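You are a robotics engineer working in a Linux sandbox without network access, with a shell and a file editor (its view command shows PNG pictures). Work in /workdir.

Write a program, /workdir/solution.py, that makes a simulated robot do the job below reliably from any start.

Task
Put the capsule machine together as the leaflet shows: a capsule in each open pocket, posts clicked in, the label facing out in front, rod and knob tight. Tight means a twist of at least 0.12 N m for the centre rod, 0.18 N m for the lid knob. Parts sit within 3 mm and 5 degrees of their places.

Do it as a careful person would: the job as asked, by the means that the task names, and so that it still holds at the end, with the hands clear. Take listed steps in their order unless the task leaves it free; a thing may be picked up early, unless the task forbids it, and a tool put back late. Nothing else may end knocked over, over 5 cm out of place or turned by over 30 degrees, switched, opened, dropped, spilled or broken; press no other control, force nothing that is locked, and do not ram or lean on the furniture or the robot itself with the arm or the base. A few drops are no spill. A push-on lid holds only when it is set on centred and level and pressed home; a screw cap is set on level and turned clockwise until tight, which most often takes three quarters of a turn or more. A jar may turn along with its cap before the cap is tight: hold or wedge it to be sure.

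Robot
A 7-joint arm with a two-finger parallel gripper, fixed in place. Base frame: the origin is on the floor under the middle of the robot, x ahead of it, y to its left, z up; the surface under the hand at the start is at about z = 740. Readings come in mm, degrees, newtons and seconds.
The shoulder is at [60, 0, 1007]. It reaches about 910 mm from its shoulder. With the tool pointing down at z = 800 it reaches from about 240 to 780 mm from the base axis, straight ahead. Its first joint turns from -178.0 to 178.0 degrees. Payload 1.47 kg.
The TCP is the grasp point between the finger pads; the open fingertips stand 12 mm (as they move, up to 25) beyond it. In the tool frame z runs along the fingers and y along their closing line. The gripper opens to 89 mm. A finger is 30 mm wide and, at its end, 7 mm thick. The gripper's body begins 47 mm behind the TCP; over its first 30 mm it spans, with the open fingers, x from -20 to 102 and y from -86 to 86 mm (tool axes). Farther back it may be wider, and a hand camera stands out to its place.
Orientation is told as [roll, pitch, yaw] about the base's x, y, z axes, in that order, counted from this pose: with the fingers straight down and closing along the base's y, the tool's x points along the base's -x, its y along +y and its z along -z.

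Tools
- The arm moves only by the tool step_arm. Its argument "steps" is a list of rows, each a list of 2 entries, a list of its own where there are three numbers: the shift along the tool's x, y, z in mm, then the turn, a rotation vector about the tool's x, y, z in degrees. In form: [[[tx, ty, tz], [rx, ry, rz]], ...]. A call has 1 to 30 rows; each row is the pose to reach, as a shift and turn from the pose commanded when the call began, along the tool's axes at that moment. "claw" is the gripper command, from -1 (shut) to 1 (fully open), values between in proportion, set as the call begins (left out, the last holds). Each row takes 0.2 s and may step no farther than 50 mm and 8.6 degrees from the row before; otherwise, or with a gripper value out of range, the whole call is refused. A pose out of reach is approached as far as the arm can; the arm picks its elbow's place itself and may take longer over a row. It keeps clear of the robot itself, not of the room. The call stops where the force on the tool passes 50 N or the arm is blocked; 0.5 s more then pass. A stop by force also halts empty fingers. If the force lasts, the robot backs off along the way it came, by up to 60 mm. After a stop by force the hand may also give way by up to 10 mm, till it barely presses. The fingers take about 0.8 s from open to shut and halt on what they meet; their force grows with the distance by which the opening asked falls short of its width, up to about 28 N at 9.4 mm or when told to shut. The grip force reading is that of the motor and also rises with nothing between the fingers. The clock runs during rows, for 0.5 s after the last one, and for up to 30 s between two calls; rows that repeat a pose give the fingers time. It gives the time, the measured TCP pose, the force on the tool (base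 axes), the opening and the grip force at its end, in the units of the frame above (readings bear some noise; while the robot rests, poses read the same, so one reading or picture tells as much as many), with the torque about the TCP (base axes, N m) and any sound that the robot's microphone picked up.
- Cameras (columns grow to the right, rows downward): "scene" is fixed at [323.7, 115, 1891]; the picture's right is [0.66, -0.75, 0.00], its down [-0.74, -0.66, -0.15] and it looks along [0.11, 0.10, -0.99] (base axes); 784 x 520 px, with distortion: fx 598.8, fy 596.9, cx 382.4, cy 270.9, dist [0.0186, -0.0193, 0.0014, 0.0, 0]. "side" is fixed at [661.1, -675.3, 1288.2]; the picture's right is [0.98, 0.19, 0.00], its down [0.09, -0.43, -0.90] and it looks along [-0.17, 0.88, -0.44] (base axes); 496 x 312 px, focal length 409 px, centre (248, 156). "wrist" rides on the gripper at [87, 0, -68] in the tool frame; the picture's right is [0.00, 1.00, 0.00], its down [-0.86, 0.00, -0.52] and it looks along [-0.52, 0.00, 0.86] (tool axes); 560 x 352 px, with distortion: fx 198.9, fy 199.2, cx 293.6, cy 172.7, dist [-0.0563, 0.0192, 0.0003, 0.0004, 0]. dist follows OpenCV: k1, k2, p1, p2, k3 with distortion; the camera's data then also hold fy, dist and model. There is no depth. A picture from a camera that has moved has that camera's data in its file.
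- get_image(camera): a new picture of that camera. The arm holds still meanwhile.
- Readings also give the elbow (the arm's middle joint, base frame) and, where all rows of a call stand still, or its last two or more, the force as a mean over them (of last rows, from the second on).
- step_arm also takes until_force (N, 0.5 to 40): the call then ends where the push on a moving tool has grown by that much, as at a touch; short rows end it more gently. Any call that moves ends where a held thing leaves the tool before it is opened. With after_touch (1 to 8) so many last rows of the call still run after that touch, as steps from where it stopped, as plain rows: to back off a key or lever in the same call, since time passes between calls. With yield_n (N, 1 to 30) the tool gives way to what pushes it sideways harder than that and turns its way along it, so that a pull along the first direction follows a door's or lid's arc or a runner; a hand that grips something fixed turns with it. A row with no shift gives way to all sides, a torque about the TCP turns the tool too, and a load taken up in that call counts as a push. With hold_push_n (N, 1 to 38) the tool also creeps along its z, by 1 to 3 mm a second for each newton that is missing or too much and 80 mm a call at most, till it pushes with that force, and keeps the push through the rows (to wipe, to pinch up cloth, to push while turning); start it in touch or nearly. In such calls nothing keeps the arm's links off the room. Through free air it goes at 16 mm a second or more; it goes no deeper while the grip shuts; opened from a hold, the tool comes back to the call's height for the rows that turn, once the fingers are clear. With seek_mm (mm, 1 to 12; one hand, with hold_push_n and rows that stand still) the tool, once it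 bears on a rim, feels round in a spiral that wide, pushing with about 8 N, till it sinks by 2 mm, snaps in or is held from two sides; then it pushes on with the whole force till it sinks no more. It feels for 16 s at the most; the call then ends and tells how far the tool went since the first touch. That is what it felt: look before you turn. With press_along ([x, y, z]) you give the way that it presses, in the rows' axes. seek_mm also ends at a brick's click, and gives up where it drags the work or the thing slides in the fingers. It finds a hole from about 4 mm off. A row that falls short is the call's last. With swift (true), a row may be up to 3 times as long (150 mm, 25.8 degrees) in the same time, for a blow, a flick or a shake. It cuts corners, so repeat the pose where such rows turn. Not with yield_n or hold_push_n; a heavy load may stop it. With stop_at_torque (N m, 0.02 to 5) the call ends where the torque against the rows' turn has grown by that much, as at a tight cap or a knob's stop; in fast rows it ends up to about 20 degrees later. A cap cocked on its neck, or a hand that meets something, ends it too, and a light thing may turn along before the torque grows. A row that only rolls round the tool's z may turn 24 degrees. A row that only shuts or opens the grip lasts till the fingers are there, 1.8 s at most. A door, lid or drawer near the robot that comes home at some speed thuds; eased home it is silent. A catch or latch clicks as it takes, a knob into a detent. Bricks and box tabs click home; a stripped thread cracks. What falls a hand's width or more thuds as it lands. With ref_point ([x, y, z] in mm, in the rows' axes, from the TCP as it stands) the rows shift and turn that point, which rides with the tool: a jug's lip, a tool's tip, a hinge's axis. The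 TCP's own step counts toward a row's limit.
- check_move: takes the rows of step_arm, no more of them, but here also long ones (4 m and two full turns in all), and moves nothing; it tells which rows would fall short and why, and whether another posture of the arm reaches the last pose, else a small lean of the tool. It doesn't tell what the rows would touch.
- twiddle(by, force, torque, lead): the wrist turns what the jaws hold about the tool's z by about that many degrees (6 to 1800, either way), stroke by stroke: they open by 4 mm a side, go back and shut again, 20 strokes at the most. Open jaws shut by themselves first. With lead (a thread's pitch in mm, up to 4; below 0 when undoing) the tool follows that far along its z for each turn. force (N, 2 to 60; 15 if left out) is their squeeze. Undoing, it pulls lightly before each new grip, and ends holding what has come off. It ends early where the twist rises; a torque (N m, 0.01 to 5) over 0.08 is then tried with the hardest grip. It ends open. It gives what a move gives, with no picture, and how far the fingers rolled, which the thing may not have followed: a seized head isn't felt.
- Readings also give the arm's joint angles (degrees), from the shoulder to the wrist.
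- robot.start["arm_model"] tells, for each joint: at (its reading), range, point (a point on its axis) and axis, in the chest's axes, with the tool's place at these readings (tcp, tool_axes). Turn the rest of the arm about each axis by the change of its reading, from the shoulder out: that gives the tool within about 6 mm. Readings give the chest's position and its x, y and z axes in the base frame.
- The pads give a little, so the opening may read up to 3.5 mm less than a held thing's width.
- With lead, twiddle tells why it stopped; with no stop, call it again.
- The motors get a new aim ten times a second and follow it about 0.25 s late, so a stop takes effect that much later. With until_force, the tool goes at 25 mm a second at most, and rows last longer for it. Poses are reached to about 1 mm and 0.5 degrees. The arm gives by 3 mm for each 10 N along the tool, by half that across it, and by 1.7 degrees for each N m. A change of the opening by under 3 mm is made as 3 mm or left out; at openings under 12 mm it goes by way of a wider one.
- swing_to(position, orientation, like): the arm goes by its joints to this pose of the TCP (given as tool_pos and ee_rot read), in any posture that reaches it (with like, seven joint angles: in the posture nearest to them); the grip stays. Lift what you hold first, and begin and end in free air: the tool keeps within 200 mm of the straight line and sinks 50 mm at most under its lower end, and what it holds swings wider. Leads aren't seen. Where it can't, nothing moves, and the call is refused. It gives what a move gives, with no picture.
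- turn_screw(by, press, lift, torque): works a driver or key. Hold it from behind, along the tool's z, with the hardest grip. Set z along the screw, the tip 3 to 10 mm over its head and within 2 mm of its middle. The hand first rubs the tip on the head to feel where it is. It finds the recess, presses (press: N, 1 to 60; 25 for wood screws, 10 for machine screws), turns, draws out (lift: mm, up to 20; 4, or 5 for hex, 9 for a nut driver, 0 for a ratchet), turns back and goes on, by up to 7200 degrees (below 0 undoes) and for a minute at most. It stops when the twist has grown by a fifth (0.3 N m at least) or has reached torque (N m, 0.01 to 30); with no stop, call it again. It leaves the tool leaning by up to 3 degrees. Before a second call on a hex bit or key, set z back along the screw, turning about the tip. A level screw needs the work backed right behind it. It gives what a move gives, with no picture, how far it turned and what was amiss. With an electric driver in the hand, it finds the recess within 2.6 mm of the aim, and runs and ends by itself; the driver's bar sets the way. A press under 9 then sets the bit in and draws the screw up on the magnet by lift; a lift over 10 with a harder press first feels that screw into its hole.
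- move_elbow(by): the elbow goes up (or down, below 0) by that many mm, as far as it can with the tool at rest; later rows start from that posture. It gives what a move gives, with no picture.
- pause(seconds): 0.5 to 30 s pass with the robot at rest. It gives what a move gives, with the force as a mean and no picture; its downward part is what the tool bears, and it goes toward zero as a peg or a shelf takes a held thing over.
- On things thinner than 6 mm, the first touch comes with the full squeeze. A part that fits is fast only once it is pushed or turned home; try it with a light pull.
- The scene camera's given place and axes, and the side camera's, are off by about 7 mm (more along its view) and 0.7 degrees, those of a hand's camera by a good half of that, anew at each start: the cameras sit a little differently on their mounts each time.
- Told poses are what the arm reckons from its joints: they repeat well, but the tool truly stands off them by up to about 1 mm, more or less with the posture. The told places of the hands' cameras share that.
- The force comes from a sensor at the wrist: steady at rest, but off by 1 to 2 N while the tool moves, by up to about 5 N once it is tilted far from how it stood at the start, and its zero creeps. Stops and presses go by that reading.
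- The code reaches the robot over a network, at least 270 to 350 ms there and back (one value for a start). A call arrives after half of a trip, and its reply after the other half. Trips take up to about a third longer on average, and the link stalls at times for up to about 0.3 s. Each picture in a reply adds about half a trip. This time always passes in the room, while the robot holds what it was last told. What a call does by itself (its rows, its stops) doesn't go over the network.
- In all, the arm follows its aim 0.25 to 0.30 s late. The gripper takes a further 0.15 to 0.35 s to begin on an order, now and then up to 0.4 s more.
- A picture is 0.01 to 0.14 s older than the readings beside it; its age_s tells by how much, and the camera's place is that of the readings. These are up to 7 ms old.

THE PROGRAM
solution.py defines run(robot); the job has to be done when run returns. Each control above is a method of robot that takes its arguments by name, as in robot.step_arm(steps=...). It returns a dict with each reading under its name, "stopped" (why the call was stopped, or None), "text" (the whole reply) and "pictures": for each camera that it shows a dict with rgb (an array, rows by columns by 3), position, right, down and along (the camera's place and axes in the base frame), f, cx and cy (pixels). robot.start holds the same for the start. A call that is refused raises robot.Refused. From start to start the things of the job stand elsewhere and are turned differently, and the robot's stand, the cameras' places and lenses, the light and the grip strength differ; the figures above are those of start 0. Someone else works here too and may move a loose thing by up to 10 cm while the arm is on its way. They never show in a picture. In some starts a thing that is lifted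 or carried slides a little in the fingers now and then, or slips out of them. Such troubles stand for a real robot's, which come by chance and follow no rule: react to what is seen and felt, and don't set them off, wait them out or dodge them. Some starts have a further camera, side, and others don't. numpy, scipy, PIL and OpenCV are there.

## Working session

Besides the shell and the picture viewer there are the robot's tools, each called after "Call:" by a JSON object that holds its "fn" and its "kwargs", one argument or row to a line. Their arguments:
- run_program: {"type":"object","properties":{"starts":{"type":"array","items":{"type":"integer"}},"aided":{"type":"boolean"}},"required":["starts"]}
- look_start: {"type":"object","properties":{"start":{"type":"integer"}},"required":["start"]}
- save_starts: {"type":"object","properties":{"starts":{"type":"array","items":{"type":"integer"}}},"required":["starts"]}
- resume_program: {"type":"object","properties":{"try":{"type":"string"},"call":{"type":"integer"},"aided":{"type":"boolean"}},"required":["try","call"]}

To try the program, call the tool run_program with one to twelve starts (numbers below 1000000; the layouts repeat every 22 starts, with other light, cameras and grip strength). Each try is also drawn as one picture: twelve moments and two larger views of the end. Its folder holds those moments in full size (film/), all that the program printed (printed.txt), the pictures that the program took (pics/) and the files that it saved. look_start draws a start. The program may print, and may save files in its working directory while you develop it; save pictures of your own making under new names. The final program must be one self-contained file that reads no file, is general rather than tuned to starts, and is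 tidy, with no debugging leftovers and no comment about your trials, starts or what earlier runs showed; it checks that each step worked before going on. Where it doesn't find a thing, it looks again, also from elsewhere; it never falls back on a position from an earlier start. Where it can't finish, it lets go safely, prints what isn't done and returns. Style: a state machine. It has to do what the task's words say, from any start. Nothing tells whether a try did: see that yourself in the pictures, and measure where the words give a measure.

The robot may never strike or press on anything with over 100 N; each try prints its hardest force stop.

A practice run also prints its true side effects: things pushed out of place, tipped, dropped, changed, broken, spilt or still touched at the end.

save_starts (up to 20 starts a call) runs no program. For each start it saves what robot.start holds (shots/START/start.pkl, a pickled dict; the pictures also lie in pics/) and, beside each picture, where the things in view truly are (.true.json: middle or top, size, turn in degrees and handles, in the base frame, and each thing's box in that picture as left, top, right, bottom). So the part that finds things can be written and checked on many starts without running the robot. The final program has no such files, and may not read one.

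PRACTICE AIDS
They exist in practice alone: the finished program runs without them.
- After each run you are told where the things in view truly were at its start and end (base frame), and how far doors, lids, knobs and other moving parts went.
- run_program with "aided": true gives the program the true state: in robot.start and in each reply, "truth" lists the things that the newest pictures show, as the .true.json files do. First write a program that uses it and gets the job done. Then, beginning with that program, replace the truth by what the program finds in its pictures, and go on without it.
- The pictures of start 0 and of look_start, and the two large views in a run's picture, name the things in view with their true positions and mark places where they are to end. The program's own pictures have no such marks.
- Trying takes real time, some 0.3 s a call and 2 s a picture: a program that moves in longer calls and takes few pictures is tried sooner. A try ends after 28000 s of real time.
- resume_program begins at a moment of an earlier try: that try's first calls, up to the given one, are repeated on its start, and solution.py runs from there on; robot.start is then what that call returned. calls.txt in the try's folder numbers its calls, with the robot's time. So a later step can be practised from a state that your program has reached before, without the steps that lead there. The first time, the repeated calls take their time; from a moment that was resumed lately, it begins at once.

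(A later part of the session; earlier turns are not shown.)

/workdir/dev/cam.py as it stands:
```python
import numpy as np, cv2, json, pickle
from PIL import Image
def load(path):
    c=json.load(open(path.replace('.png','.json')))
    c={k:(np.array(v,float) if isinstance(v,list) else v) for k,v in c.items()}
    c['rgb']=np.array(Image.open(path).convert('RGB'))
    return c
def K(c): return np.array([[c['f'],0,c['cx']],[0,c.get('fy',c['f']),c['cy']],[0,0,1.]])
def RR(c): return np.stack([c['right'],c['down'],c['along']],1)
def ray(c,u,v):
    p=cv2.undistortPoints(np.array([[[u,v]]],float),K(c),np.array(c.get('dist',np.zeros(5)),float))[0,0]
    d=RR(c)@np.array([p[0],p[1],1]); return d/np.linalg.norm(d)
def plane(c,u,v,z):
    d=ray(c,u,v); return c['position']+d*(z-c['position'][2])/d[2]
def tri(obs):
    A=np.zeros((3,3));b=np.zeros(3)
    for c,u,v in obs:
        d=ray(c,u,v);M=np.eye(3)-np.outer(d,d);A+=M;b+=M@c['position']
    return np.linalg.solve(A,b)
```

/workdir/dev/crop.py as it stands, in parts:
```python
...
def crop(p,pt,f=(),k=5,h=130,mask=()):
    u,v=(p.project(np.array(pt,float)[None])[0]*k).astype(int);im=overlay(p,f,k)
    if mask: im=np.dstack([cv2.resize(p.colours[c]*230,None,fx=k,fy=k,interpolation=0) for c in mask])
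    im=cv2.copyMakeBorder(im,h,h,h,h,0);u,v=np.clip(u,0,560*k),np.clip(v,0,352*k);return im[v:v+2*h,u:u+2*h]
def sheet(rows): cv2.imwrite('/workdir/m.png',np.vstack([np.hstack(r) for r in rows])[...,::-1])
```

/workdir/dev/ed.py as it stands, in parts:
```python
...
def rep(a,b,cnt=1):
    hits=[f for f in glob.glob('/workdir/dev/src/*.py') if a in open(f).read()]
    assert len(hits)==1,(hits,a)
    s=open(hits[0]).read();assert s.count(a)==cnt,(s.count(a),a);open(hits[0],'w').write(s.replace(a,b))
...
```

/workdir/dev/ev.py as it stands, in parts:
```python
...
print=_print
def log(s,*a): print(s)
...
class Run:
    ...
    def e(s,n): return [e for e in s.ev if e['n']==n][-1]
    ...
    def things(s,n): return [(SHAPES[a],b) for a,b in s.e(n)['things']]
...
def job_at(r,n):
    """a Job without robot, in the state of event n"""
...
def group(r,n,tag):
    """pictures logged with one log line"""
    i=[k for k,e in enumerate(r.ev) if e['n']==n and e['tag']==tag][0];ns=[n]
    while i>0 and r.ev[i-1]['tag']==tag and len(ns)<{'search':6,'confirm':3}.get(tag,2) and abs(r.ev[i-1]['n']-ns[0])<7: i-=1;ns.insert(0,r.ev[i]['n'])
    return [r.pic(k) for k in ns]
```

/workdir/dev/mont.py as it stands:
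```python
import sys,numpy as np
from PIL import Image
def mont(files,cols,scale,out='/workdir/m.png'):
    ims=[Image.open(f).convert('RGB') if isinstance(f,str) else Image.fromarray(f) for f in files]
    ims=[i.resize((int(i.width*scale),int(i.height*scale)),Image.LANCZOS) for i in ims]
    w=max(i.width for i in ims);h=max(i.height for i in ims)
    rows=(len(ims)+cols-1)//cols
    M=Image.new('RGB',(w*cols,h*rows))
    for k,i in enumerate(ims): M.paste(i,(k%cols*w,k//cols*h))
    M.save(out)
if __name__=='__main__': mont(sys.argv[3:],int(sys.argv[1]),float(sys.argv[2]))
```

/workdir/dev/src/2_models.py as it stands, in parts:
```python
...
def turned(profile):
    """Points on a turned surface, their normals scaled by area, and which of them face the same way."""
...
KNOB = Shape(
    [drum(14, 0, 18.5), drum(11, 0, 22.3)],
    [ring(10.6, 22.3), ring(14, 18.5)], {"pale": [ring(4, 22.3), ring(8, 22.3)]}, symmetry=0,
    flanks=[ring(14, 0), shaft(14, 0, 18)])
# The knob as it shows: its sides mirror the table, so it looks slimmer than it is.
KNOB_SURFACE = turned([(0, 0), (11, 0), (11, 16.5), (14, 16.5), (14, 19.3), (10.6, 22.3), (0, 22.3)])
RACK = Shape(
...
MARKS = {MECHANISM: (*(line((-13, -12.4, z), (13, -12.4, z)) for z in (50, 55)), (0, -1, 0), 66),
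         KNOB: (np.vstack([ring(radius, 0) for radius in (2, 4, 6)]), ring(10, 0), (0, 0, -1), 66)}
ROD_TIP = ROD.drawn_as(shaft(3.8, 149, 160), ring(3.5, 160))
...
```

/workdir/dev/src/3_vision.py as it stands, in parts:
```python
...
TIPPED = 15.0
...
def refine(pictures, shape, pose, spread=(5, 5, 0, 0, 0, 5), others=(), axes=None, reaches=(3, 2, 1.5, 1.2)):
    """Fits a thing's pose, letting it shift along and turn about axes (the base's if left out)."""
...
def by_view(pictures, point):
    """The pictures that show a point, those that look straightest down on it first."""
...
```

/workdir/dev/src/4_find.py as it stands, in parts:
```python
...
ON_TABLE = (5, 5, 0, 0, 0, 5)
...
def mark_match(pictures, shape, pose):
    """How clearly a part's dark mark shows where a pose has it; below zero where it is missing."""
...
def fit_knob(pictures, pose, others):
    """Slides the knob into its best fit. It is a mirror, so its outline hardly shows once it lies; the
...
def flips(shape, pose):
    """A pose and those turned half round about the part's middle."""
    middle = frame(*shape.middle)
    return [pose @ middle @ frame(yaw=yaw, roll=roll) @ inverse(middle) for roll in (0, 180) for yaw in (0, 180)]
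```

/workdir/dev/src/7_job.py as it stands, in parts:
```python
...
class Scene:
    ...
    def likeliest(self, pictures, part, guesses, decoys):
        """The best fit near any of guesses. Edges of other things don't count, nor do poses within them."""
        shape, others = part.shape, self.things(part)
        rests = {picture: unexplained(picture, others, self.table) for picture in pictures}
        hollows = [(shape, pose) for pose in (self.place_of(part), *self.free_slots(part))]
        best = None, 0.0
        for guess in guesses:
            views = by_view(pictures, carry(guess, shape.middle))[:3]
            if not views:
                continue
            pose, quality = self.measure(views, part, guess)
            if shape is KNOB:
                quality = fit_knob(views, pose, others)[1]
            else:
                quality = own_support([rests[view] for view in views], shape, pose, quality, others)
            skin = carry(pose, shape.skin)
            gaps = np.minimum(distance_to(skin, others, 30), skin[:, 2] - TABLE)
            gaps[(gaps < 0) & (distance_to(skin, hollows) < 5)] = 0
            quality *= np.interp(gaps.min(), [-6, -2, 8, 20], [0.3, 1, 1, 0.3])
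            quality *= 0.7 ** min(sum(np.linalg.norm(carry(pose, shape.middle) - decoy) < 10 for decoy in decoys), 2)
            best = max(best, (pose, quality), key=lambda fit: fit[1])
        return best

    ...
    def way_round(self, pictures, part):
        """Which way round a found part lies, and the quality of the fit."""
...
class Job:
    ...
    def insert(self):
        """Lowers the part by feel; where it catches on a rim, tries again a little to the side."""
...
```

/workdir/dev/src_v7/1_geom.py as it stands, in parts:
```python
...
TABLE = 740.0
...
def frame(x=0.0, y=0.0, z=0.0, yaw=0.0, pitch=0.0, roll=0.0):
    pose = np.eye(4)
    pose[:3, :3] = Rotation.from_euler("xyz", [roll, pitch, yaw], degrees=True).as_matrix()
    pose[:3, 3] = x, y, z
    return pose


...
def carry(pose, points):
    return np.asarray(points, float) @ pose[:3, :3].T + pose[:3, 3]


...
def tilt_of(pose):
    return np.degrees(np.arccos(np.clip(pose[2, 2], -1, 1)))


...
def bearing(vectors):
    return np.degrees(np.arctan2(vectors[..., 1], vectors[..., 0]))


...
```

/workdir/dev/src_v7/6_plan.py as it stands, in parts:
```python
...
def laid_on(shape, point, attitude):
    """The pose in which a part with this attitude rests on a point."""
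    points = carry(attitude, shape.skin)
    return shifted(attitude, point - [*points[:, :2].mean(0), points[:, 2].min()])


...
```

```bash
cd /workdir && cat dev/src/6_plan.py; cat dev/crop.py
```

```text
# ---------------------------------------------------------------- choosing a grip

class Handling:
    """How a shape is gripped and set in."""

    def __init__(self, widths, floor, catches, holds=(), handle=(0, 0), draw=25, proud=0.0, torque=None):
        self.widths = widths      # the width between the jaws for each yaw of the hand, the best first
        self.floor = floor        # how low on the standing part the fingertips go
        self.catches = catches    # heights over its place at which it may catch on a rim
        self.holds = holds        # pose and width of further grips, for when it lies awkwardly
        self.handle = handle      # where on it the fingers meet
        self.draw = draw          # how far it is first lifted straight up
        self.proud = proud        # how high it stands before it is clicked or screwed home
        self.torque = torque      # the twist, in N m, from which on it is tight


HANDLING = {
    DRAWER: Handling({0: 6, 90: 31.6}, 52, (90, 6),
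                     [(frame(z=62), 6), (frame(z=60, yaw=90), 31.6), (frame(z=18, yaw=90), 38.4)]),
    MECHANISM: Handling({0: 28.6, 180: 28.6}, 41, (58, 50),
                        [(frame(0, 2, 45), 28.6), (frame(0, 2, 7), 28.6), (frame(0, 0, 32, 90), 59),
                         (frame(0, -10, 35, 90), 60)], handle=(0, 2)),
    DECK: Handling({yaw: 20 for yaw in range(0, 360, 90)}, 8, (6,),
                   [(frame(yaw=yaw) @ frame(0, -50, 2.5, roll=90), 5) for yaw in range(0, 360, 90)]),
    WHEEL: Handling({0: 29}, 13, (23,), [(frame(0, -48, 5.1, roll=90), 10.2)]),
    BRUSH: Handling({90: 6, 270: 6, 0: 35.4, 180: 35.4}, 22, (13,),
                    [(frame(2, 0, 30), 35.4), (frame(0, 0, 17.7, 90), 37.8), (frame(12, 50, 7), 13),
                     (frame(12, -50, 7), 13)], handle=(2, 0)),
    CAPSULE: Handling({0: 29.5}, 13.5, (10,), [(frame(z=z), 29.5 if z > 18 else 31) for z in (8, 12, 16, 19)]),
    ROD: Handling({0: 7.5}, 132, (52, 45, 37), [(frame(z=92), 7), (frame(z=71), 22)],
                  draw=44, proud=6.3, torque=0.12),
    POST: Handling({0: 18}, 86, (12,), [(frame(z=z), 18) for z in (95, 60, 35)], proud=2.0),
    PANE: Handling({0: 3, 180: 3}, 75, (100,),
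                   [(frame(x, 0, z), 3) for x, z in [(0, 88), (-50, 88), (50, 88), *oblong(56, 12, y=44)]]),
    LID: Handling({yaw: 38 for yaw in range(0, 180, 36)}, 13.5, (38, 7)),
    KNOB: Handling({0: 28}, 4, (12.4,), [(frame(z=17), 28)], proud=4.4, torque=0.18),
}


class Grip:
    """The hand at a hold on a part, with the point of the pads that lies aside and inset from their tip."""

    def __init__(self, shape, hold, width, aside=0.0, inset=0.0, cost=0.0):
        self.width, self.cost = width, cost
        self.wide, self.loose = (width + 11 + 3 * (width > 4), max(width + 7, 14)) if width else (0, 0)
        self.pinch = frame(aside, 0, tip_length(width) - inset)
        self.tool = hold @ POINT_DOWN @ inverse(self.pinch)
        points = carry(inverse(self.tool), shape.skin)
        self.depth = tip_length(width) - points[abs(points[:, 0]) < 25, 2].min()


@lru_cache(maxsize=None)
def grips(shape):
    """All grips that keep the hand clear of the part itself, the most trusted first."""
    handling, found = HANDLING[shape], []
    inset = min(15, (shape.height - handling.floor) / 2)
    tilts = [0] if shape is CAPSULE else range(-60, 61, 5)
    for tilt, (yaw, width) in itertools.product(tilts, handling.widths.items()):
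        aside = (15 - inset) * min(1, abs(tilt) / 25)    # a leaning finger holds with its lower corner
        height = handling.floor + heading(abs(tilt)) @ [inset, 15 - aside, 0]
        cost = 0.15 * abs(tilt) + 2 * (tilt != 0) + 4 * (width != next(iter(handling.widths.values())))
        found.append(Grip(shape, frame(*handling.handle, height, yaw, tilt), width, -np.sign(tilt) * aside, inset, cost))
    for (hold, width), turn, tilt, (aside, inset) in itertools.product(
            handling.holds, (0, 180), range(-135, 136, 15), [(0, 13), (0, 7), (0, 3), (-9, 6), (9, 6)]):
        if not turn or shape in (MECHANISM, DECK, WHEEL, BRUSH, PANE):
            cost = 12 + 0.05 * abs(tilt) + 0.2 * abs(aside) - 0.3 * inset + 8 * (inset < 5)
            found.append(Grip(shape, hold @ frame(yaw=turn, pitch=tilt), width, aside, inset, cost))
    clear = [grip for grip in found if shape.distance(carry(grip.tool, hand(grip.wide).skin)).min() > 0.3
             and hand(grip.width + 2).distance(carry(inverse(grip.tool), shape.skin)).min() > 0]
    return sorted(clear, key=lambda grip: grip.cost)


def look_alikes(pose, symmetry):
    if not symmetry and tilt_of(pose) > 3:    # start a round thing from where its y axis is level
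        pose = pose @ frame(yaw=np.degrees(np.arctan2(pose[2, 1], pose[2, 0])))
    return [pose @ frame(yaw=turn) for turn in np.arange(0, 360, 360 / (symmetry or 24))]


def best_station(kinematics, poses, grip, opening, rise, things):
    """Of a part's poses, the one that leaves most room to the hand as it holds, lifts and backs off."""
    best = -np.inf, None
    points = np.vstack([hand(opening).skin, hand(grip.width).skin[::3]])
    tools = np.array(poses) @ grip.tool
    poses = np.array(poses)[(tools[:, 2, :3] @ points.T).min(1) + tools[:, 2, 3] > TABLE + 0.5]
    if not len(poses):
        return best
    paths = np.stack([*(frame(z=k * rise) @ poses @ grip.tool for k in (0, 0.5, 1)),
                      *(poses @ grip.tool @ frame(z=-k * (grip.depth + 20)) for k in (0.3, 0.6, 1))], 1)
    joints, margins = kinematics.solve(paths.reshape(-1, 4, 4))
    for pose, path, angles, margin in zip(poses, paths, joints.reshape(-1, 6, 7), margins.reshape(-1, 6)):
        if margin.min() < -1.5 or np.ptp(angles[:, 6]) > 90:
            continue
        ease = np.interp(margin.min(), [-1.5, 3, 20], [-6, 0.5, 4]) - 0.005 * abs(angles[0, 6])
        if ease + 8 > best[0] and room_for(points, path[:1], things)[0] > 0.5:
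            room = min(room_for(points, path, things).min(), kinematics.room(angles, things).min() - 15, 8)
            if room > 0.5 and ease + room_worth(room) > best[0]:
                best = ease + room_worth(room), pose
    return best


def room_worth(room):
    return np.interp(room, [0, 2, 8], [-4, 4, 8])


def choose_grip(kinematics, shape, options, sources, targets, rise, things):
    """Of some grips, the one that serves best at both ends, with its source and target."""
    best = -np.inf, None
    for grip in options:
        if best[1] and grip.cost > min(best[1][0].cost + 10, 24 - best[0]):
            break
        taking, source = best_station(kinematics, sources, grip, grip.wide, HANDLING[shape].draw, things)
        if taking + 12 - grip.cost > best[0]:
            giving, target = best_station(kinematics, targets, grip, grip.loose, rise, things)
            if taking + giving - grip.cost > best[0]:
                best = taking + giving - grip.cost, (grip, source, target)
    return best[1]


def free_spots(table, shoulder, things, near, count=3):
    """Points on the table with much room round them, in easy reach and not far from a point."""
    grid = table_grid(table, 25, 80)
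    room = distance_to(grid + 10 * UP, things, 130)
    reach = np.linalg.norm((grid - shoulder)[:, :2], axis=1)
    worth = room - 0.08 * np.linalg.norm(grid - near, axis=1) - 0.5 * np.maximum(abs(reach - 560) - 70, 0)
    spots = []
    for _ in range(count):
        spots.append(grid[worth.argmax()])
        worth[np.linalg.norm(grid - spots[-1], axis=1) < 100] = -np.inf
    return spots


def laid_on(shape, point, attitude):
    """The pose in which a part with this attitude rests on a point."""
    points = carry(attitude, shape.skin)
    return shifted(attitude, point - [*points[:, :2].mean(0), points[:, 2].min()])


def flattened(shape, pose, things):
    """The nearest pose in which a part rests level on one of its sides."""
    side = max((*pose[:3, :3].T, *-pose[:3, :3].T), key=lambda axis: axis[2])
    attitude = twist([0, 0, 0, *Rotation.align_vectors([UP], [side])[0].as_rotvec(degrees=True)]) @ pose
    if shape in LYING_PITCH and abs(attitude[2, 2]) < 0.5:
        attitude = frame(yaw=bearing(pose[:3, 2]), pitch=LYING_PITCH[shape])
    return laid_on(shape, grounded([carry(pose, shape.skin).mean(0)], things)[0], attitude)


def fingertips_on(shape):
    """The shut fingers set on a part's top, upright or leaning on one corner."""
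    return [Grip(shape, frame(0, 0, shape.height, yaw, tilt), 0, -15 * np.sign(tilt))
            for tilt in sorted(range(-40, 41, 5), key=abs) for yaw in (0, 180)]


# ---------------------------------------------------------------- sliding a part
# A pane that lies flat is wider than the jaws open. So it is slid part way over the table's edge,
# where one pad gets under it and tips it up about its foot till both fingers get round it.

LEDGE = 21.0    # how far the pane's middle stays within the table's edge
RAISING_LEAN = 45.0
RAISING_WAY = [(116, 15), (112, -7), (88, -8.5), (83, 10)]    # distance and elevation of the lower pad's tip


def ledges(table, shoulder):
    """Points along the table's near edge for the middle of a pane that overhangs it."""
    a, b = min(table_sides(table), key=lambda side: np.linalg.norm(sum(side) / 2 - shoulder[:2]))
    return [carry(frame(*point, TABLE, bearing(b - a)), [0, LEDGE - inside(table, point), 0])
            for point in np.linspace(a, b, 35)[4:-4]]


class Raising:
    """How a pane that lies over the table's edge is tipped up, and how much play that leaves the arm."""
    opening = 34.0

    def __init__(self, kinematics, table, flat, grip, things):
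        pivot = frame(*flat[:2, 3], TABLE, bearing(flat[:3, 2]) + 90)
        left, right = (inside(table, carry(pivot, [x, -PANE.height, 0])) for x in (-48, 48))
        self.grip, self.play = grip, -min(left, right) - 15
        self.pane = pivot @ frame(z=1.5, roll=RAISING_LEAN) @ frame(yaw=180 * (flat[2, 1] < 0))
        tool = self.pane @ grip.tool
        pad = carry(tool, [0, -np.sign(tool[2, 1]) * self.opening / 2, tip_length(self.opening)])
        aside = np.clip(left - right, -48, 48)    # toward the corner that overhangs more
        self.way = [shifted(tool, carry(pivot @ frame(roll=-elevation), [aside, -distance, 0]) - pad)
                    for distance, elevation in RAISING_WAY] + [shifted(tool, aside * pivot[:3, 0])]
        if self.play > 0:
            joints, margins = kinematics.solve([*self.way, tool, tool @ frame(z=-45)])
            points = np.vstack([carry(pose, hand(self.opening).skin) for pose in self.way])
            self.play = min(margins.min(), kinematics.room(joints, things).min() - 15, 90 - np.ptp(joints[:, 6]),
                            distance_to(points, things, 40).min() - 10,
                            *(-2 * inside(table, point) for point in points[points[:, 2] < TABLE + 4]))


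class Righting:
    """The same for a pane that leans on something: it is pushed upright by the very top of its back."""
    opening = 20.0

    def __init__(self, leaning, grip, things):
        self.grip, self.pane = grip, frame(*leaning[:3, 3], yaw_of(leaning))
        turning = np.array([leaning, *between(leaning, self.pane, 1, 4)]) @ frame(z=grip.depth - 5) @ grip.tool
        self.way = [turning[0] @ frame(z=-25), *turning, self.pane @ grip.tool]
        self.play = room_for(hand(self.opening).skin, self.way, [t for t in things if t[0] is not PANE]).min()


def roomy_routes(table, kinematics, things, skin, start, ends):
    """For each of ends, the cost and the route that leave most room to a flat part, the hand and the arm."""
    grid = np.vstack([start, *ends, table_grid(table, 20, 25)])
    points = grid[:, None] + thinned(skin, 100) - start
    points[..., 2] = TABLE + 3
    reach = np.linalg.norm((grid - kinematics.shoulder)[:, :2], axis=1)
    joints = kinematics.solve([frame(*point) @ POINT_DOWN for point in grid])[0]
    room = np.min([distance_to(points, things, 25).min(1), [inside(table, point) / 2 for point in grid],
                   distance_to(grid + 120 * UP, things) - 45, kinematics.room(joints, things),
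                   (reach - 240) / 2, (780 - reach) / 2], 0)
    steps = cdist(grid[:, :2], grid[:, :2])
    weights = (steps < 46) * (steps + 1) * (1 + (np.maximum(25 - room, 0) / 8) ** 4)
    costs, before = dijkstra(weights, indices=0, return_predecessors=True)
    routes = [[index + 1] for index in range(len(ends))]
    for route in routes:
        while before[route[0]] >= 0:
            route.insert(0, before[route[0]])
    return sorted(((costs[route[-1]], grid[route]) for route in routes), key=lambda option: option[0])


def sliding_moves(route, turn=0.0):
    """Moves that take a part along a route and turn it at the end. As it turns it goes round in small
    circles, since the table then holds it back less."""
    corners = [frame(*point[:2]) for point in route]
    corners += [frame(*(route[-1] + 12 * heading(15 * yaw))[:2], yaw=yaw)
                for yaw in np.linspace(0, turn, int(abs(turn) / 2.5))]
    way = [pose for a, b in zip(corners, corners[1:]) for pose in between(a, b, 12, 5)]
    return np.array([corners[0], *way]) @ inverse(corners[0])


def pressing_way(kinematics, moves, point, opening, things):
    """Tool poses that keep the fingertips on a point of a sliding part, for as many of its moves as may be."""
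    best = -np.inf, []
    for tilt, yaw in itertools.product((0, 25, -25, 45, -45), range(0, 360, 30 if opening else 15)):
        tools = moves @ frame(*point, yaw, tilt) @ POINT_DOWN @ frame(15 * np.sign(tilt), 0, -tip_length(opening))
        joints, margins = kinematics.solve(tools, fold=180)
        if margins[:5].min() < 0:
            continue
        room = np.minimum(room_for(hand(opening).skin, frame(z=10) @ tools, things), kinematics.room(joints, things) - 12)
        is_free = (margins > 0) & (room > np.clip(room[0] - 1, 2, 10))
        count = np.argmin([*is_free & (abs(np.diff(joints[:, 6], prepend=joints[0, 6])) < 90), False])
        worth = count - 0.2 * abs(tilt) + 0.5 * min(room[0], 12) + 0.2 * min(margins[0], 10)
        best = (worth, tools[:count]) if count >= min(len(moves), 5) and worth > best[0] else best
    return best[1]


def hindrance(skin, moves, things):
    """How many of a sliding part's moves lead through things, tall ones above all."""
    points, total = np.array([carry(move, thinned(skin, 80)) for move in moves]), 0
    for height, weight in ((3, 1), (28, 5)):
        points[..., 2] = TABLE + height
        total += weight * (distance_to(points, things, 5).min(1) < 3).sum()
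    return total
# crop.py run x y z n... : raw crops round a point (row 2: pink/orange masks)
import sys;sys.path.insert(0,'/workdir/dev')
from ev import *
def crop(p,pt,f=(),k=5,h=130,mask=()):
    u,v=(p.project(np.array(pt,float)[None])[0]*k).astype(int);im=overlay(p,f,k)
    if mask: im=np.dstack([cv2.resize(p.colours[c]*230,None,fx=k,fy=k,interpolation=0) for c in mask])
    im=cv2.copyMakeBorder(im,h,h,h,h,0);u,v=np.clip(u,0,560*k),np.clip(v,0,352*k);return im[v:v+2*h,u:u+2*h]
def sheet(rows): cv2.imwrite('/workdir/m.png',np.vstack([np.hstack(r) for r in rows])[...,::-1])
```

```bash
cd /workdir && cat > dev/t20.py <<'E'
# knob cases: scores per attitude
import sys;sys.path.insert(0,'/workdir/dev')
from crop import *
import ev
ev.log=lambda *a:None
rows=[];cases=[]
for d in sorted(glob.glob('/workdir/runs/03[0-9]_*')):
    if 'knob' not in ' '.join(l for l in open(d+'/log.txt') if 'slipped' in l): continue
    r=Run(d.split('/')[-1]);last=None
    for n in [int(l.split('@')[0]) for l in open(d+'/log.txt') if ' confirm ' in l]:
        es=[e for e in r.ev if e['n']==n and e['tag']=='confirm']
        if not es or 'knob' not in es[0]['part'] or not es[0]['fits']: continue
        P=[x for x in r.ev if x['n']<=n and x['tag']=='search' and x['fits']][-1]['fits'][0][1]
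        m=carry(es[0]['fits'][0][1],KNOB.middle)
        if last is not None and np.linalg.norm(m-last)<6: continue
        last=m;cases.append((d.split('/')[-1],n,P,m));print(d[-12:],n,m.round())
pickle.dump(cases,open('/workdir/dev/knob.pkl','wb'))
E
python3 dev/t20.py
```

```text
/030_start41 784 [530. 682. 765.]
/030_start41 805 [652. 288. 753.]
/030_start41 827 [663. 276. 763.]
/030_start41 851 [651. 287. 757.]
/030_start41 892 [565. 633. 761.]
/030_start41 966 [651. 290. 754.]
032_start115 993 [ 401. -274.  754.]
032_start115 1075 [183. 204. 761.]
032_start115 1106 [ 928. -412.  751.]
032_start115 1136 [ 670. -311.  754.]
032_start115 1158 [187. 217. 754.]
032_start115 1188 [519. 521. 761.]
032_start115 1215 [210. 219. 754.]
032_start121 1122 [588.  36. 751.]
032_start121 1166 [549. 322. 975.]
032_start124 1230 [ 416. -318.  956.]
032_start125 1354 [748. 706. 754.]
032_start125 1380 [737. 373. 754.]
032_start125 1409 [591.  31. 751.]
032_start125 1470 [593.  26. 759.]
033_start130 797 [ 424. -340.  751.]
033_start131 1516 [ 491. -262.  956.]
033_start133 1400 [514. 211. 956.]
033_start134 1485 [623.  88. 753.]
033_start134 1630 [603. -24. 755.]
033_start134 1651 [539. -44. 751.]
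033_start134 1674 [604. -24. 755.]
033_start134 1695 [538. -35. 751.]
033_start134 1716 [606. -23. 755.]
033_start134 1737 [543. -33. 751.]
033_start134 1761 [612. -23. 755.]
033_start136 1392 [246. -54. 751.]
033_start136 1406 [ 387. -201.  751.]
033_start136 1448 [ 390. -208.  781.]
033_start136 1472 [ 253. -394.  753.]
033_start136 1502 [ 243. -296.  753.]
033_start136 1525 [ 248. -303.  753.]
033_start136 1555 [ 701. -204.  751.]
033_start136 1580 [745. 565. 753.]
033_start139 1182 [ 439. -393.  753.]
033_start141 1247 [ 504. -160.  955.]
```

```bash
cd /workdir && cat > dev/t21.py <<'E'
import sys;sys.path.insert(0,'/workdir/dev')
from crop import *
import ev
ev.log=lambda *a:None
want=[('41',805),('41',966),('115',993),('121',1122),('124',1230),('125',1409),('130',797),('131',1516),('133',1400),('134',1485),('136',1406),('136',1502),('139',1182),('141',1247)]
rows=[];out=[]
for d,n,P,m in pickle.load(open('/workdir/dev/knob.pkl','rb')):
    if (d.split('start')[1],n) not in want: continue
    r=Run(d);j=job_at(r,n);ps=group(r,n,'confirm')
    row=[crop(p,m,k=5,h=105).copy() for p in ps]
    while len(row)<3: row.append(row[0]*0)
    cv2.putText(row[0],f'{d[9:]}:{n}',(3,15),0,.5,(255,255,0),1)
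    rows.append(row)
sheet([rows[i]+rows[i+1] for i in range(0,len(rows)-1,2)])
E
python3 dev/t21.py
```

```text
(no output)
```

View /workdir/m.png

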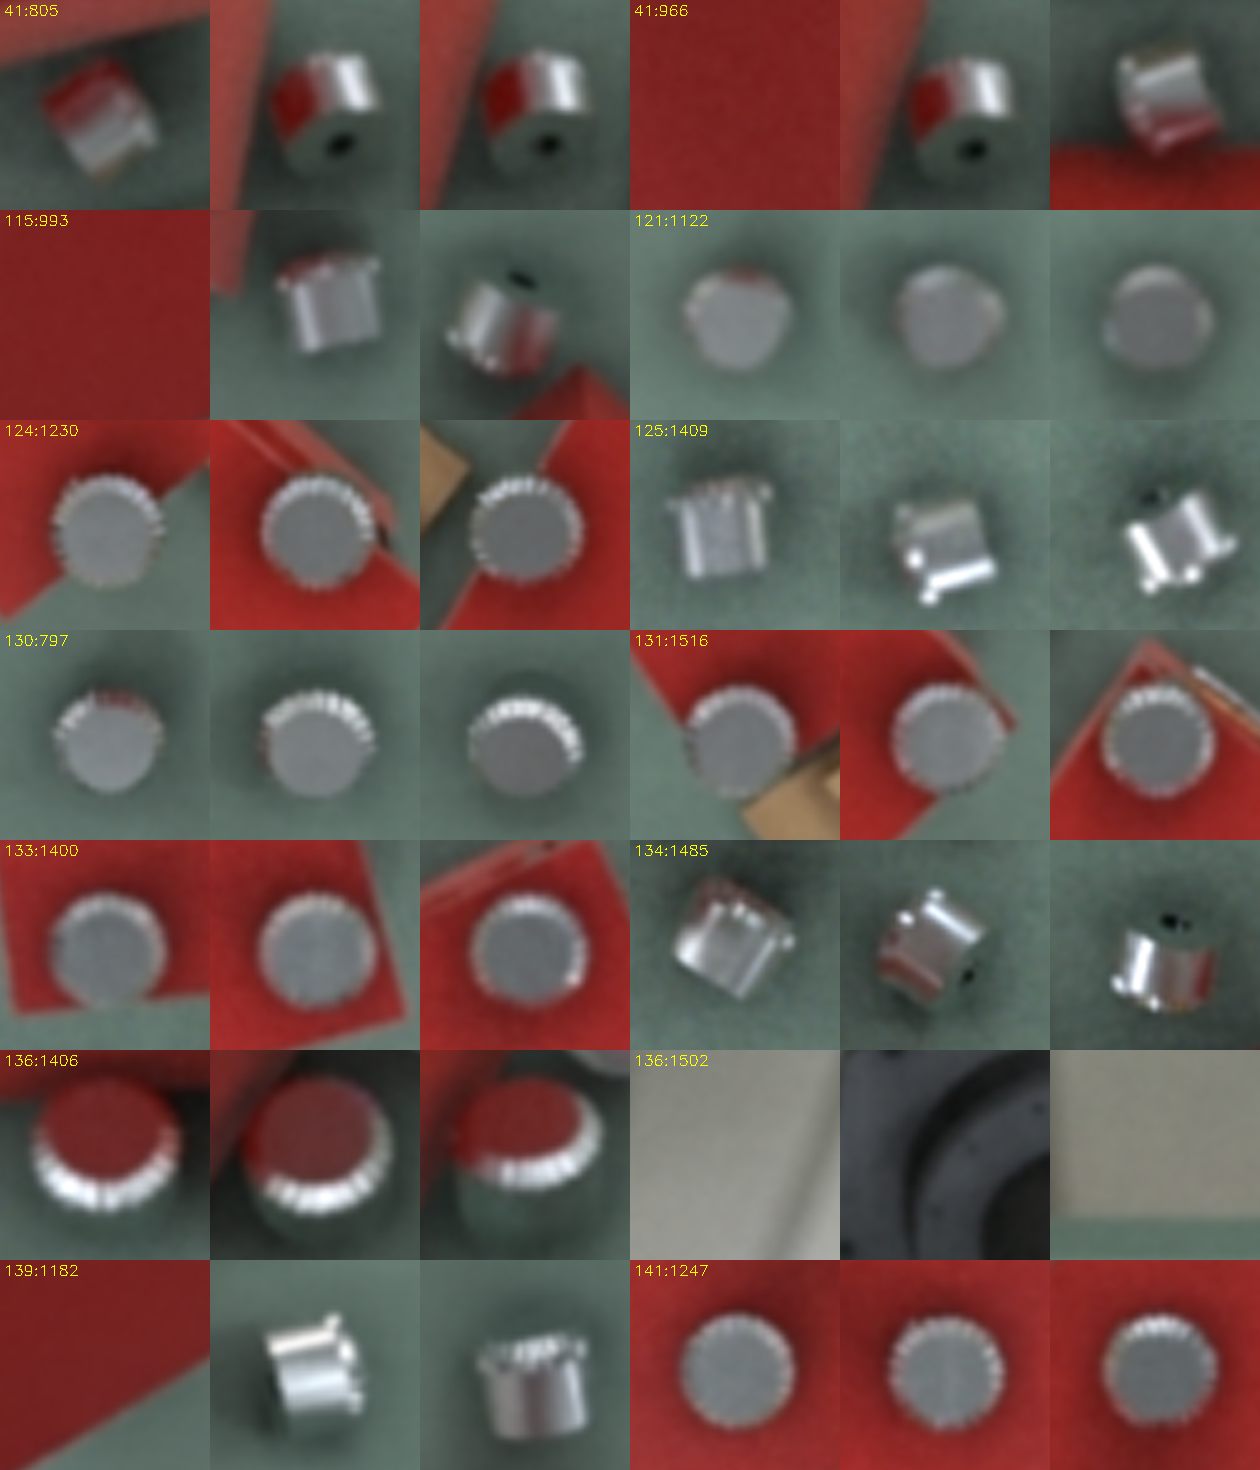

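```bash
cd /workdir && cat > dev/t22.py <<'E'
import sys;sys.path.insert(0,'/workdir/dev')
from crop import *
import ev
ev.log=lambda *a:None
want=[('41',805),('41',966),('115',993),('121',1122),('125',1409),('130',797),('134',1485),('136',1406),('139',1182)]
profiles={'slim':[(0, 0), (11, 0), (11, 16.5), (14, 16.5), (14, 19.3), (10.6, 22.3), (0, 22.3)],
 'true':[(0, 0), (3,0),(14, 0), (14, 18.5), (10.6, 22.3), (0, 22.3)]}
for d,n,P,m in pickle.load(open('/workdir/dev/knob.pkl','rb')):
    if (d.split('start')[1],n) not in want: continue
    r=Run(d);j=job_at(r,n);ps=group(r,n,'confirm');others=j.scene.things(j.part);views=by_view(ps,m)[:3]
    g=np.r_[m[:2],TABLE]
    for name,prof in profiles.items():
        ev.KNOB_SURFACE=turned(prof)
        up=fit_knob(views,laid_on(KNOB,g,frame()),others);dn=fit_knob(views,laid_on(KNOB,g,frame(pitch=180)),others)
        ly=[fit_knob(views,laid_on(KNOB,g,frame(yaw=y,pitch=90)),others) for y in range(0,360,10)]
        o=np.argsort([-q for _,q in ly])[:4]
        e=refine(views,KNOB,up[0],ON_TABLE,others)[1]
        print(d[9:],n,name,len(views),'up %.2f e %.2f dn %.2f m %.2f|'%(up[1],e,dn[1],mark_match(views,KNOB,dn[0])),' '.join('%d:%.2f m%.2f'%(10*i,ly[i][1],mark_match(views,KNOB,ly[i][0])) for i in o), '| mark best',10*np.argmax([mark_match(views,KNOB,p) for p,_ in ly]))
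E
python3 dev/t22.py; grep -n "sheen" -A6 dev/src/3_vision.py | head -30
```

```text
41 805 slim 3 up 0.59 e 0.37 dn 0.49 m -1.47| 230:0.54 m0.00 300:0.54 m0.00 180:0.54 m0.00 290:0.53 m0.00 | mark best 20
41 805 true 3 up 0.60 e 0.37 dn 0.38 m -0.50| 60:0.76 m0.87 50:0.73 m0.64 240:0.72 m0.00 70:0.72 m0.26 | mark best 60
41 966 slim 3 up 0.59 e 0.39 dn 0.51 m -1.17| 310:0.59 m0.00 320:0.59 m0.00 300:0.56 m0.00 290:0.53 m0.00 | mark best 60
41 966 true 3 up 0.59 e 0.39 dn 0.39 m -0.43| 60:0.74 m0.34 230:0.71 m0.00 50:0.70 m0.03 40:0.70 m-0.23 | mark best 60
115 993 slim 3 up 0.60 e 0.43 dn 0.47 m -0.25| 240:0.42 m0.00 230:0.41 m0.00 260:0.40 m0.00 250:0.40 m0.00 | mark best 0
115 993 true 3 up 0.58 e 0.44 dn 0.48 m -0.29| 20:0.71 m0.00 200:0.70 m0.00 10:0.69 m0.00 190:0.69 m0.00 | mark best 0
121 1122 slim 3 up 0.78 e 0.62 dn 0.58 m -0.56| 50:0.27 m0.00 40:0.27 m0.00 300:0.26 m0.00 330:0.26 m0.00 | mark best 0
121 1122 true 3 up 0.81 e 0.61 dn 0.77 m -0.61| 290:0.79 m0.00 300:0.79 m0.00 180:0.79 m0.00 170:0.78 m0.00 | mark best 0
125 1409 slim 3 up 0.66 e 0.40 dn 0.49 m -0.13| 260:0.36 m0.00 270:0.36 m0.00 330:0.34 m0.00 240:0.33 m0.00 | mark best 0
125 1409 true 3 up 0.64 e 0.40 dn 0.57 m -0.09| 80:0.79 m0.00 90:0.77 m0.00 260:0.75 m0.00 270:0.74 m0.00 | mark best 0
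130 797 slim 3 up 0.82 e 0.76 dn 0.48 m -0.51| 210:0.40 m0.00 200:0.40 m0.00 220:0.39 m0.00 190:0.39 m0.00 | mark best 0
130 797 true 3 up 0.80 e 0.76 dn 0.62 m -0.56| 140:0.75 m0.00 130:0.75 m0.00 120:0.74 m0.00 150:0.74 m0.00 | mark best 0
134 1485 slim 3 up 0.59 e 0.49 dn 0.48 m -0.34| 180:0.52 m0.00 190:0.52 m0.00 210:0.50 m0.00 220:0.50 m0.00 | mark best 0
134 1485 true 3 up 0.59 e 0.54 dn 0.45 m -0.34| 70:0.77 m0.42 80:0.75 m0.46 250:0.74 m0.00 240:0.72 m0.00 | mark best 80
136 1406 slim 3 up 0.71 e 0.88 dn 0.26 m -0.30| 250:0.72 m0.00 240:0.69 m0.00 260:0.68 m0.00 270:0.64 m0.00 | mark best 90
136 1406 true 3 up 0.63 e 0.86 dn 0.64 m -0.82| 240:0.68 m0.00 250:0.68 m0.00 230:0.65 m0.00 330:0.65 m0.00 | mark best 90
139 1182 slim 3 up 0.62 e 0.40 dn 0.47 m -0.05| 190:0.39 m0.00 120:0.39 m0.00 200:0.39 m0.00 140:0.38 m0.00 | mark best 0
139 1182 true 3 up 0.61 e 0.40 dn 0.59 m -0.08| 260:0.73 m0.00 250:0.72 m0.00 70:0.71 m0.00 240:0.71 m0.00 | mark best 0
102:    def sheen(self):
103-        """Two maps in which bright metal shows: where it is pale, and where it is lighter than all round."""
104-        light = np.uint8(100 * np.minimum(self.rgb.max(2), 2))
105-        glints = (light / 100 - cv2.medianBlur(light, 15) / 100) * (1 - (self.colours["red"] | self.colours["wood"]))
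106-        return np.array([0.45 * self.colours["pale"], glints]) * self.clear
107-
108-    def lookup(self, image, pixels, *layer):
```

```bash
cd /workdir && cat dev/ed.py && python3 - <<'E'
import sys;sys.path.insert(0,'/workdir/dev')
from ed import *
rep('''# The knob as it shows: its sides mirror the table, so it looks slimmer than it is.
KNOB_SURFACE = turned([(0, 0), (11, 0), (11, 16.5), (14, 16.5), (14, 19.3), (10.6, 22.3), (0, 22.3)])''','''KNOB_SURFACE = turned([(0, 0), (14, 0), (14, 18.5), (10.6, 22.3), (0, 22.3)])''')
rep('''                quality = fit_knob(views, pose, others)[1]
''','''                rims = refine(views, shape, pose, (1, 1, 0, 0, 0, 0), others)[1] if tilt_of(pose) < TIPPED else 0.5
                quality = fit_knob(views, pose, others)[1] + 0.5 * (rims - 0.5)
''')
rep('[(frame(z=17), 28)]','[(frame(z=z), 28) for z in (17, 8)]')
rep('(0, 0, -1), 66)}','(0, 0, -1), 73)}')
E
cat > dev/t23.py <<'E'
import sys;sys.path.insert(0,'/workdir/dev')
from crop import *
import ev
ev.log=lambda *a:None
want=[('41',805),('41',966),('115',993),('121',1122),('124',1230),('125',1409),('130',797),('131',1516),('133',1400),('134',1485),('136',1406),('136',1502),('139',1182),('141',1247)]
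rows=[];out=[]
for d,n,P,m in pickle.load(open('/workdir/dev/knob.pkl','rb')):
    w=(d.split('start')[1],n) in want
    if not w and len(sys.argv)<2: continue
    r=Run(d);j=job_at(r,n);ps=group(r,n,'confirm');j.part.pose=P
    P,q=j.scene.way_round(ps,j.part)
    if P is None: print(d,n,None);continue
    print(d[9:],n,w,'%.2f'%q,carry(P,KNOB.middle).round(),'%.0f %.0f'%(bearing(P[:3,2]),tilt_of(P)),[round(float(mark_match(ps,KNOB,x)),2) for x in flips(KNOB,P)[::3]],flush=True)
    if not w: continue
    row=[crop(p,m,[(KNOB,P)],k=5,h=105).copy() for p in ps]
    while len(row)<3: row.append(row[0]*0)
    cv2.putText(row[0],f'{d[9:]}:{n}',(3,15),0,.5,(255,255,0),1)
    rows.append(row)
sheet([rows[i]+rows[i+1] for i in range(0,len(rows)-1,2)])
E
time python3 dev/t23.py all
```

```text
import glob
def rep(a,b,cnt=1):
    hits=[f for f in glob.glob('/workdir/dev/src/*.py') if a in open(f).read()]
    assert len(hits)==1,(hits,a)
    s=open(hits[0]).read();assert s.count(a)==cnt,(s.count(a),a);open(hits[0],'w').write(s.replace(a,b))
def repdef(name,new):
    import re
    pat=re.compile(r'^( *)(def|class) '+name+r'\b.*\n(?:(?:\1 +.*)?\n)*',re.M)
    hits=[f for f in glob.glob('/workdir/dev/src/*.py') if pat.search(open(f).read())]
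    assert len(hits)==1,(hits,name)
    s=open(hits[0]).read();assert len(pat.findall(s))==1,name;m=pat.search(s)
    open(hits[0],'w').write(s[:m.start()]+(new.strip('\n')+('\n\n' if m.group(1) else '\n\n\n') if new else '')+s[m.end():])
41 784 False 0.33 [535. 689. 754.] -145 90 [0.0, 0.0]
41 805 True 0.77 [653. 283. 754.] 55 90 [0.87, 0.0]
41 827 False 0.76 [662. 279. 754.] 60 90 [0.0, 0.0]
41 851 False 0.73 [653. 283. 754.] 60 90 [0.49, 0.0]
41 892 False 0.52 [570. 636. 754.] 35 90 [0.0, 0.0]
41 966 True 0.74 [653. 284. 754.] 60 90 [0.38, 0.0]
115 993 True 0.71 [ 404. -276.  754.] 20 90 [0.33, 0.0]
115 1075 False 0.50 [186. 225. 751.] 138 0 [0.0, -0.51]
115 1106 False 0.53 [ 930. -418.  754.] 175 90 [0.0, -0.17]
115 1136 False 0.36 [ 668. -311.  751.] 90 180 [0.17, 0.0]
115 1158 False 0.50 [189. 231. 751.] 135 0 [0.0, -0.51]
115 1188 False 0.49 [508. 541. 751.] 135 0 [0.0, -0.47]
115 1215 False 0.51 [201. 224. 751.] -47 180 [0.13, 0.0]
121 1122 True 0.87 [588.  36. 751.] 0 0 [0.0, -0.57]
121 1166 False 0.96 [549. 322. 975.] -14 2 [0.0, -0.41]
124 1230 True 0.95 [ 416. -318.  956.] 20 0 [0.0, -0.45]
125 1354 False 0.52 [758. 716. 751.] 132 0 [0.0, -0.51]
125 1380 False 0.14 [737. 393. 754.] 46 90 [0.0, 0.0]
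125 1409 True 0.80 [589.  33. 754.] 85 90 [0.18, 0.0]
125 1470 False 0.82 [592.  29. 754.] 90 90 [0.0, 0.0]
130 797 True 0.92 [ 424. -340.  751.] 0 0 [0.0, -0.51]
131 1516 True 0.96 [ 491. -262.  956.] -22 1 [0.0, -0.43]
133 1400 True 0.97 [514. 211. 956.] 135 1 [0.0, -0.41]
134 1485 True 0.76 [619.  90. 754.] 80 90 [0.47, 0.0]
134 1630 False 0.75 [603. -24. 755.] 106 179 [1.33, 0.0]
134 1651 False 0.69 [539. -44. 751.] 90 180 [1.32, 0.0]
134 1674 False 0.73 [604. -24. 755.] -151 179 [1.28, 0.0]
134 1695 False 0.69 [538. -35. 751.] 90 180 [1.36, 0.0]
134 1716 False 0.73 [606. -24. 755.] -150 179 [1.16, 0.0]
Still running in the background as job /tmp/bash_jobs.1000/09de50549b9b (pid 14517).
```

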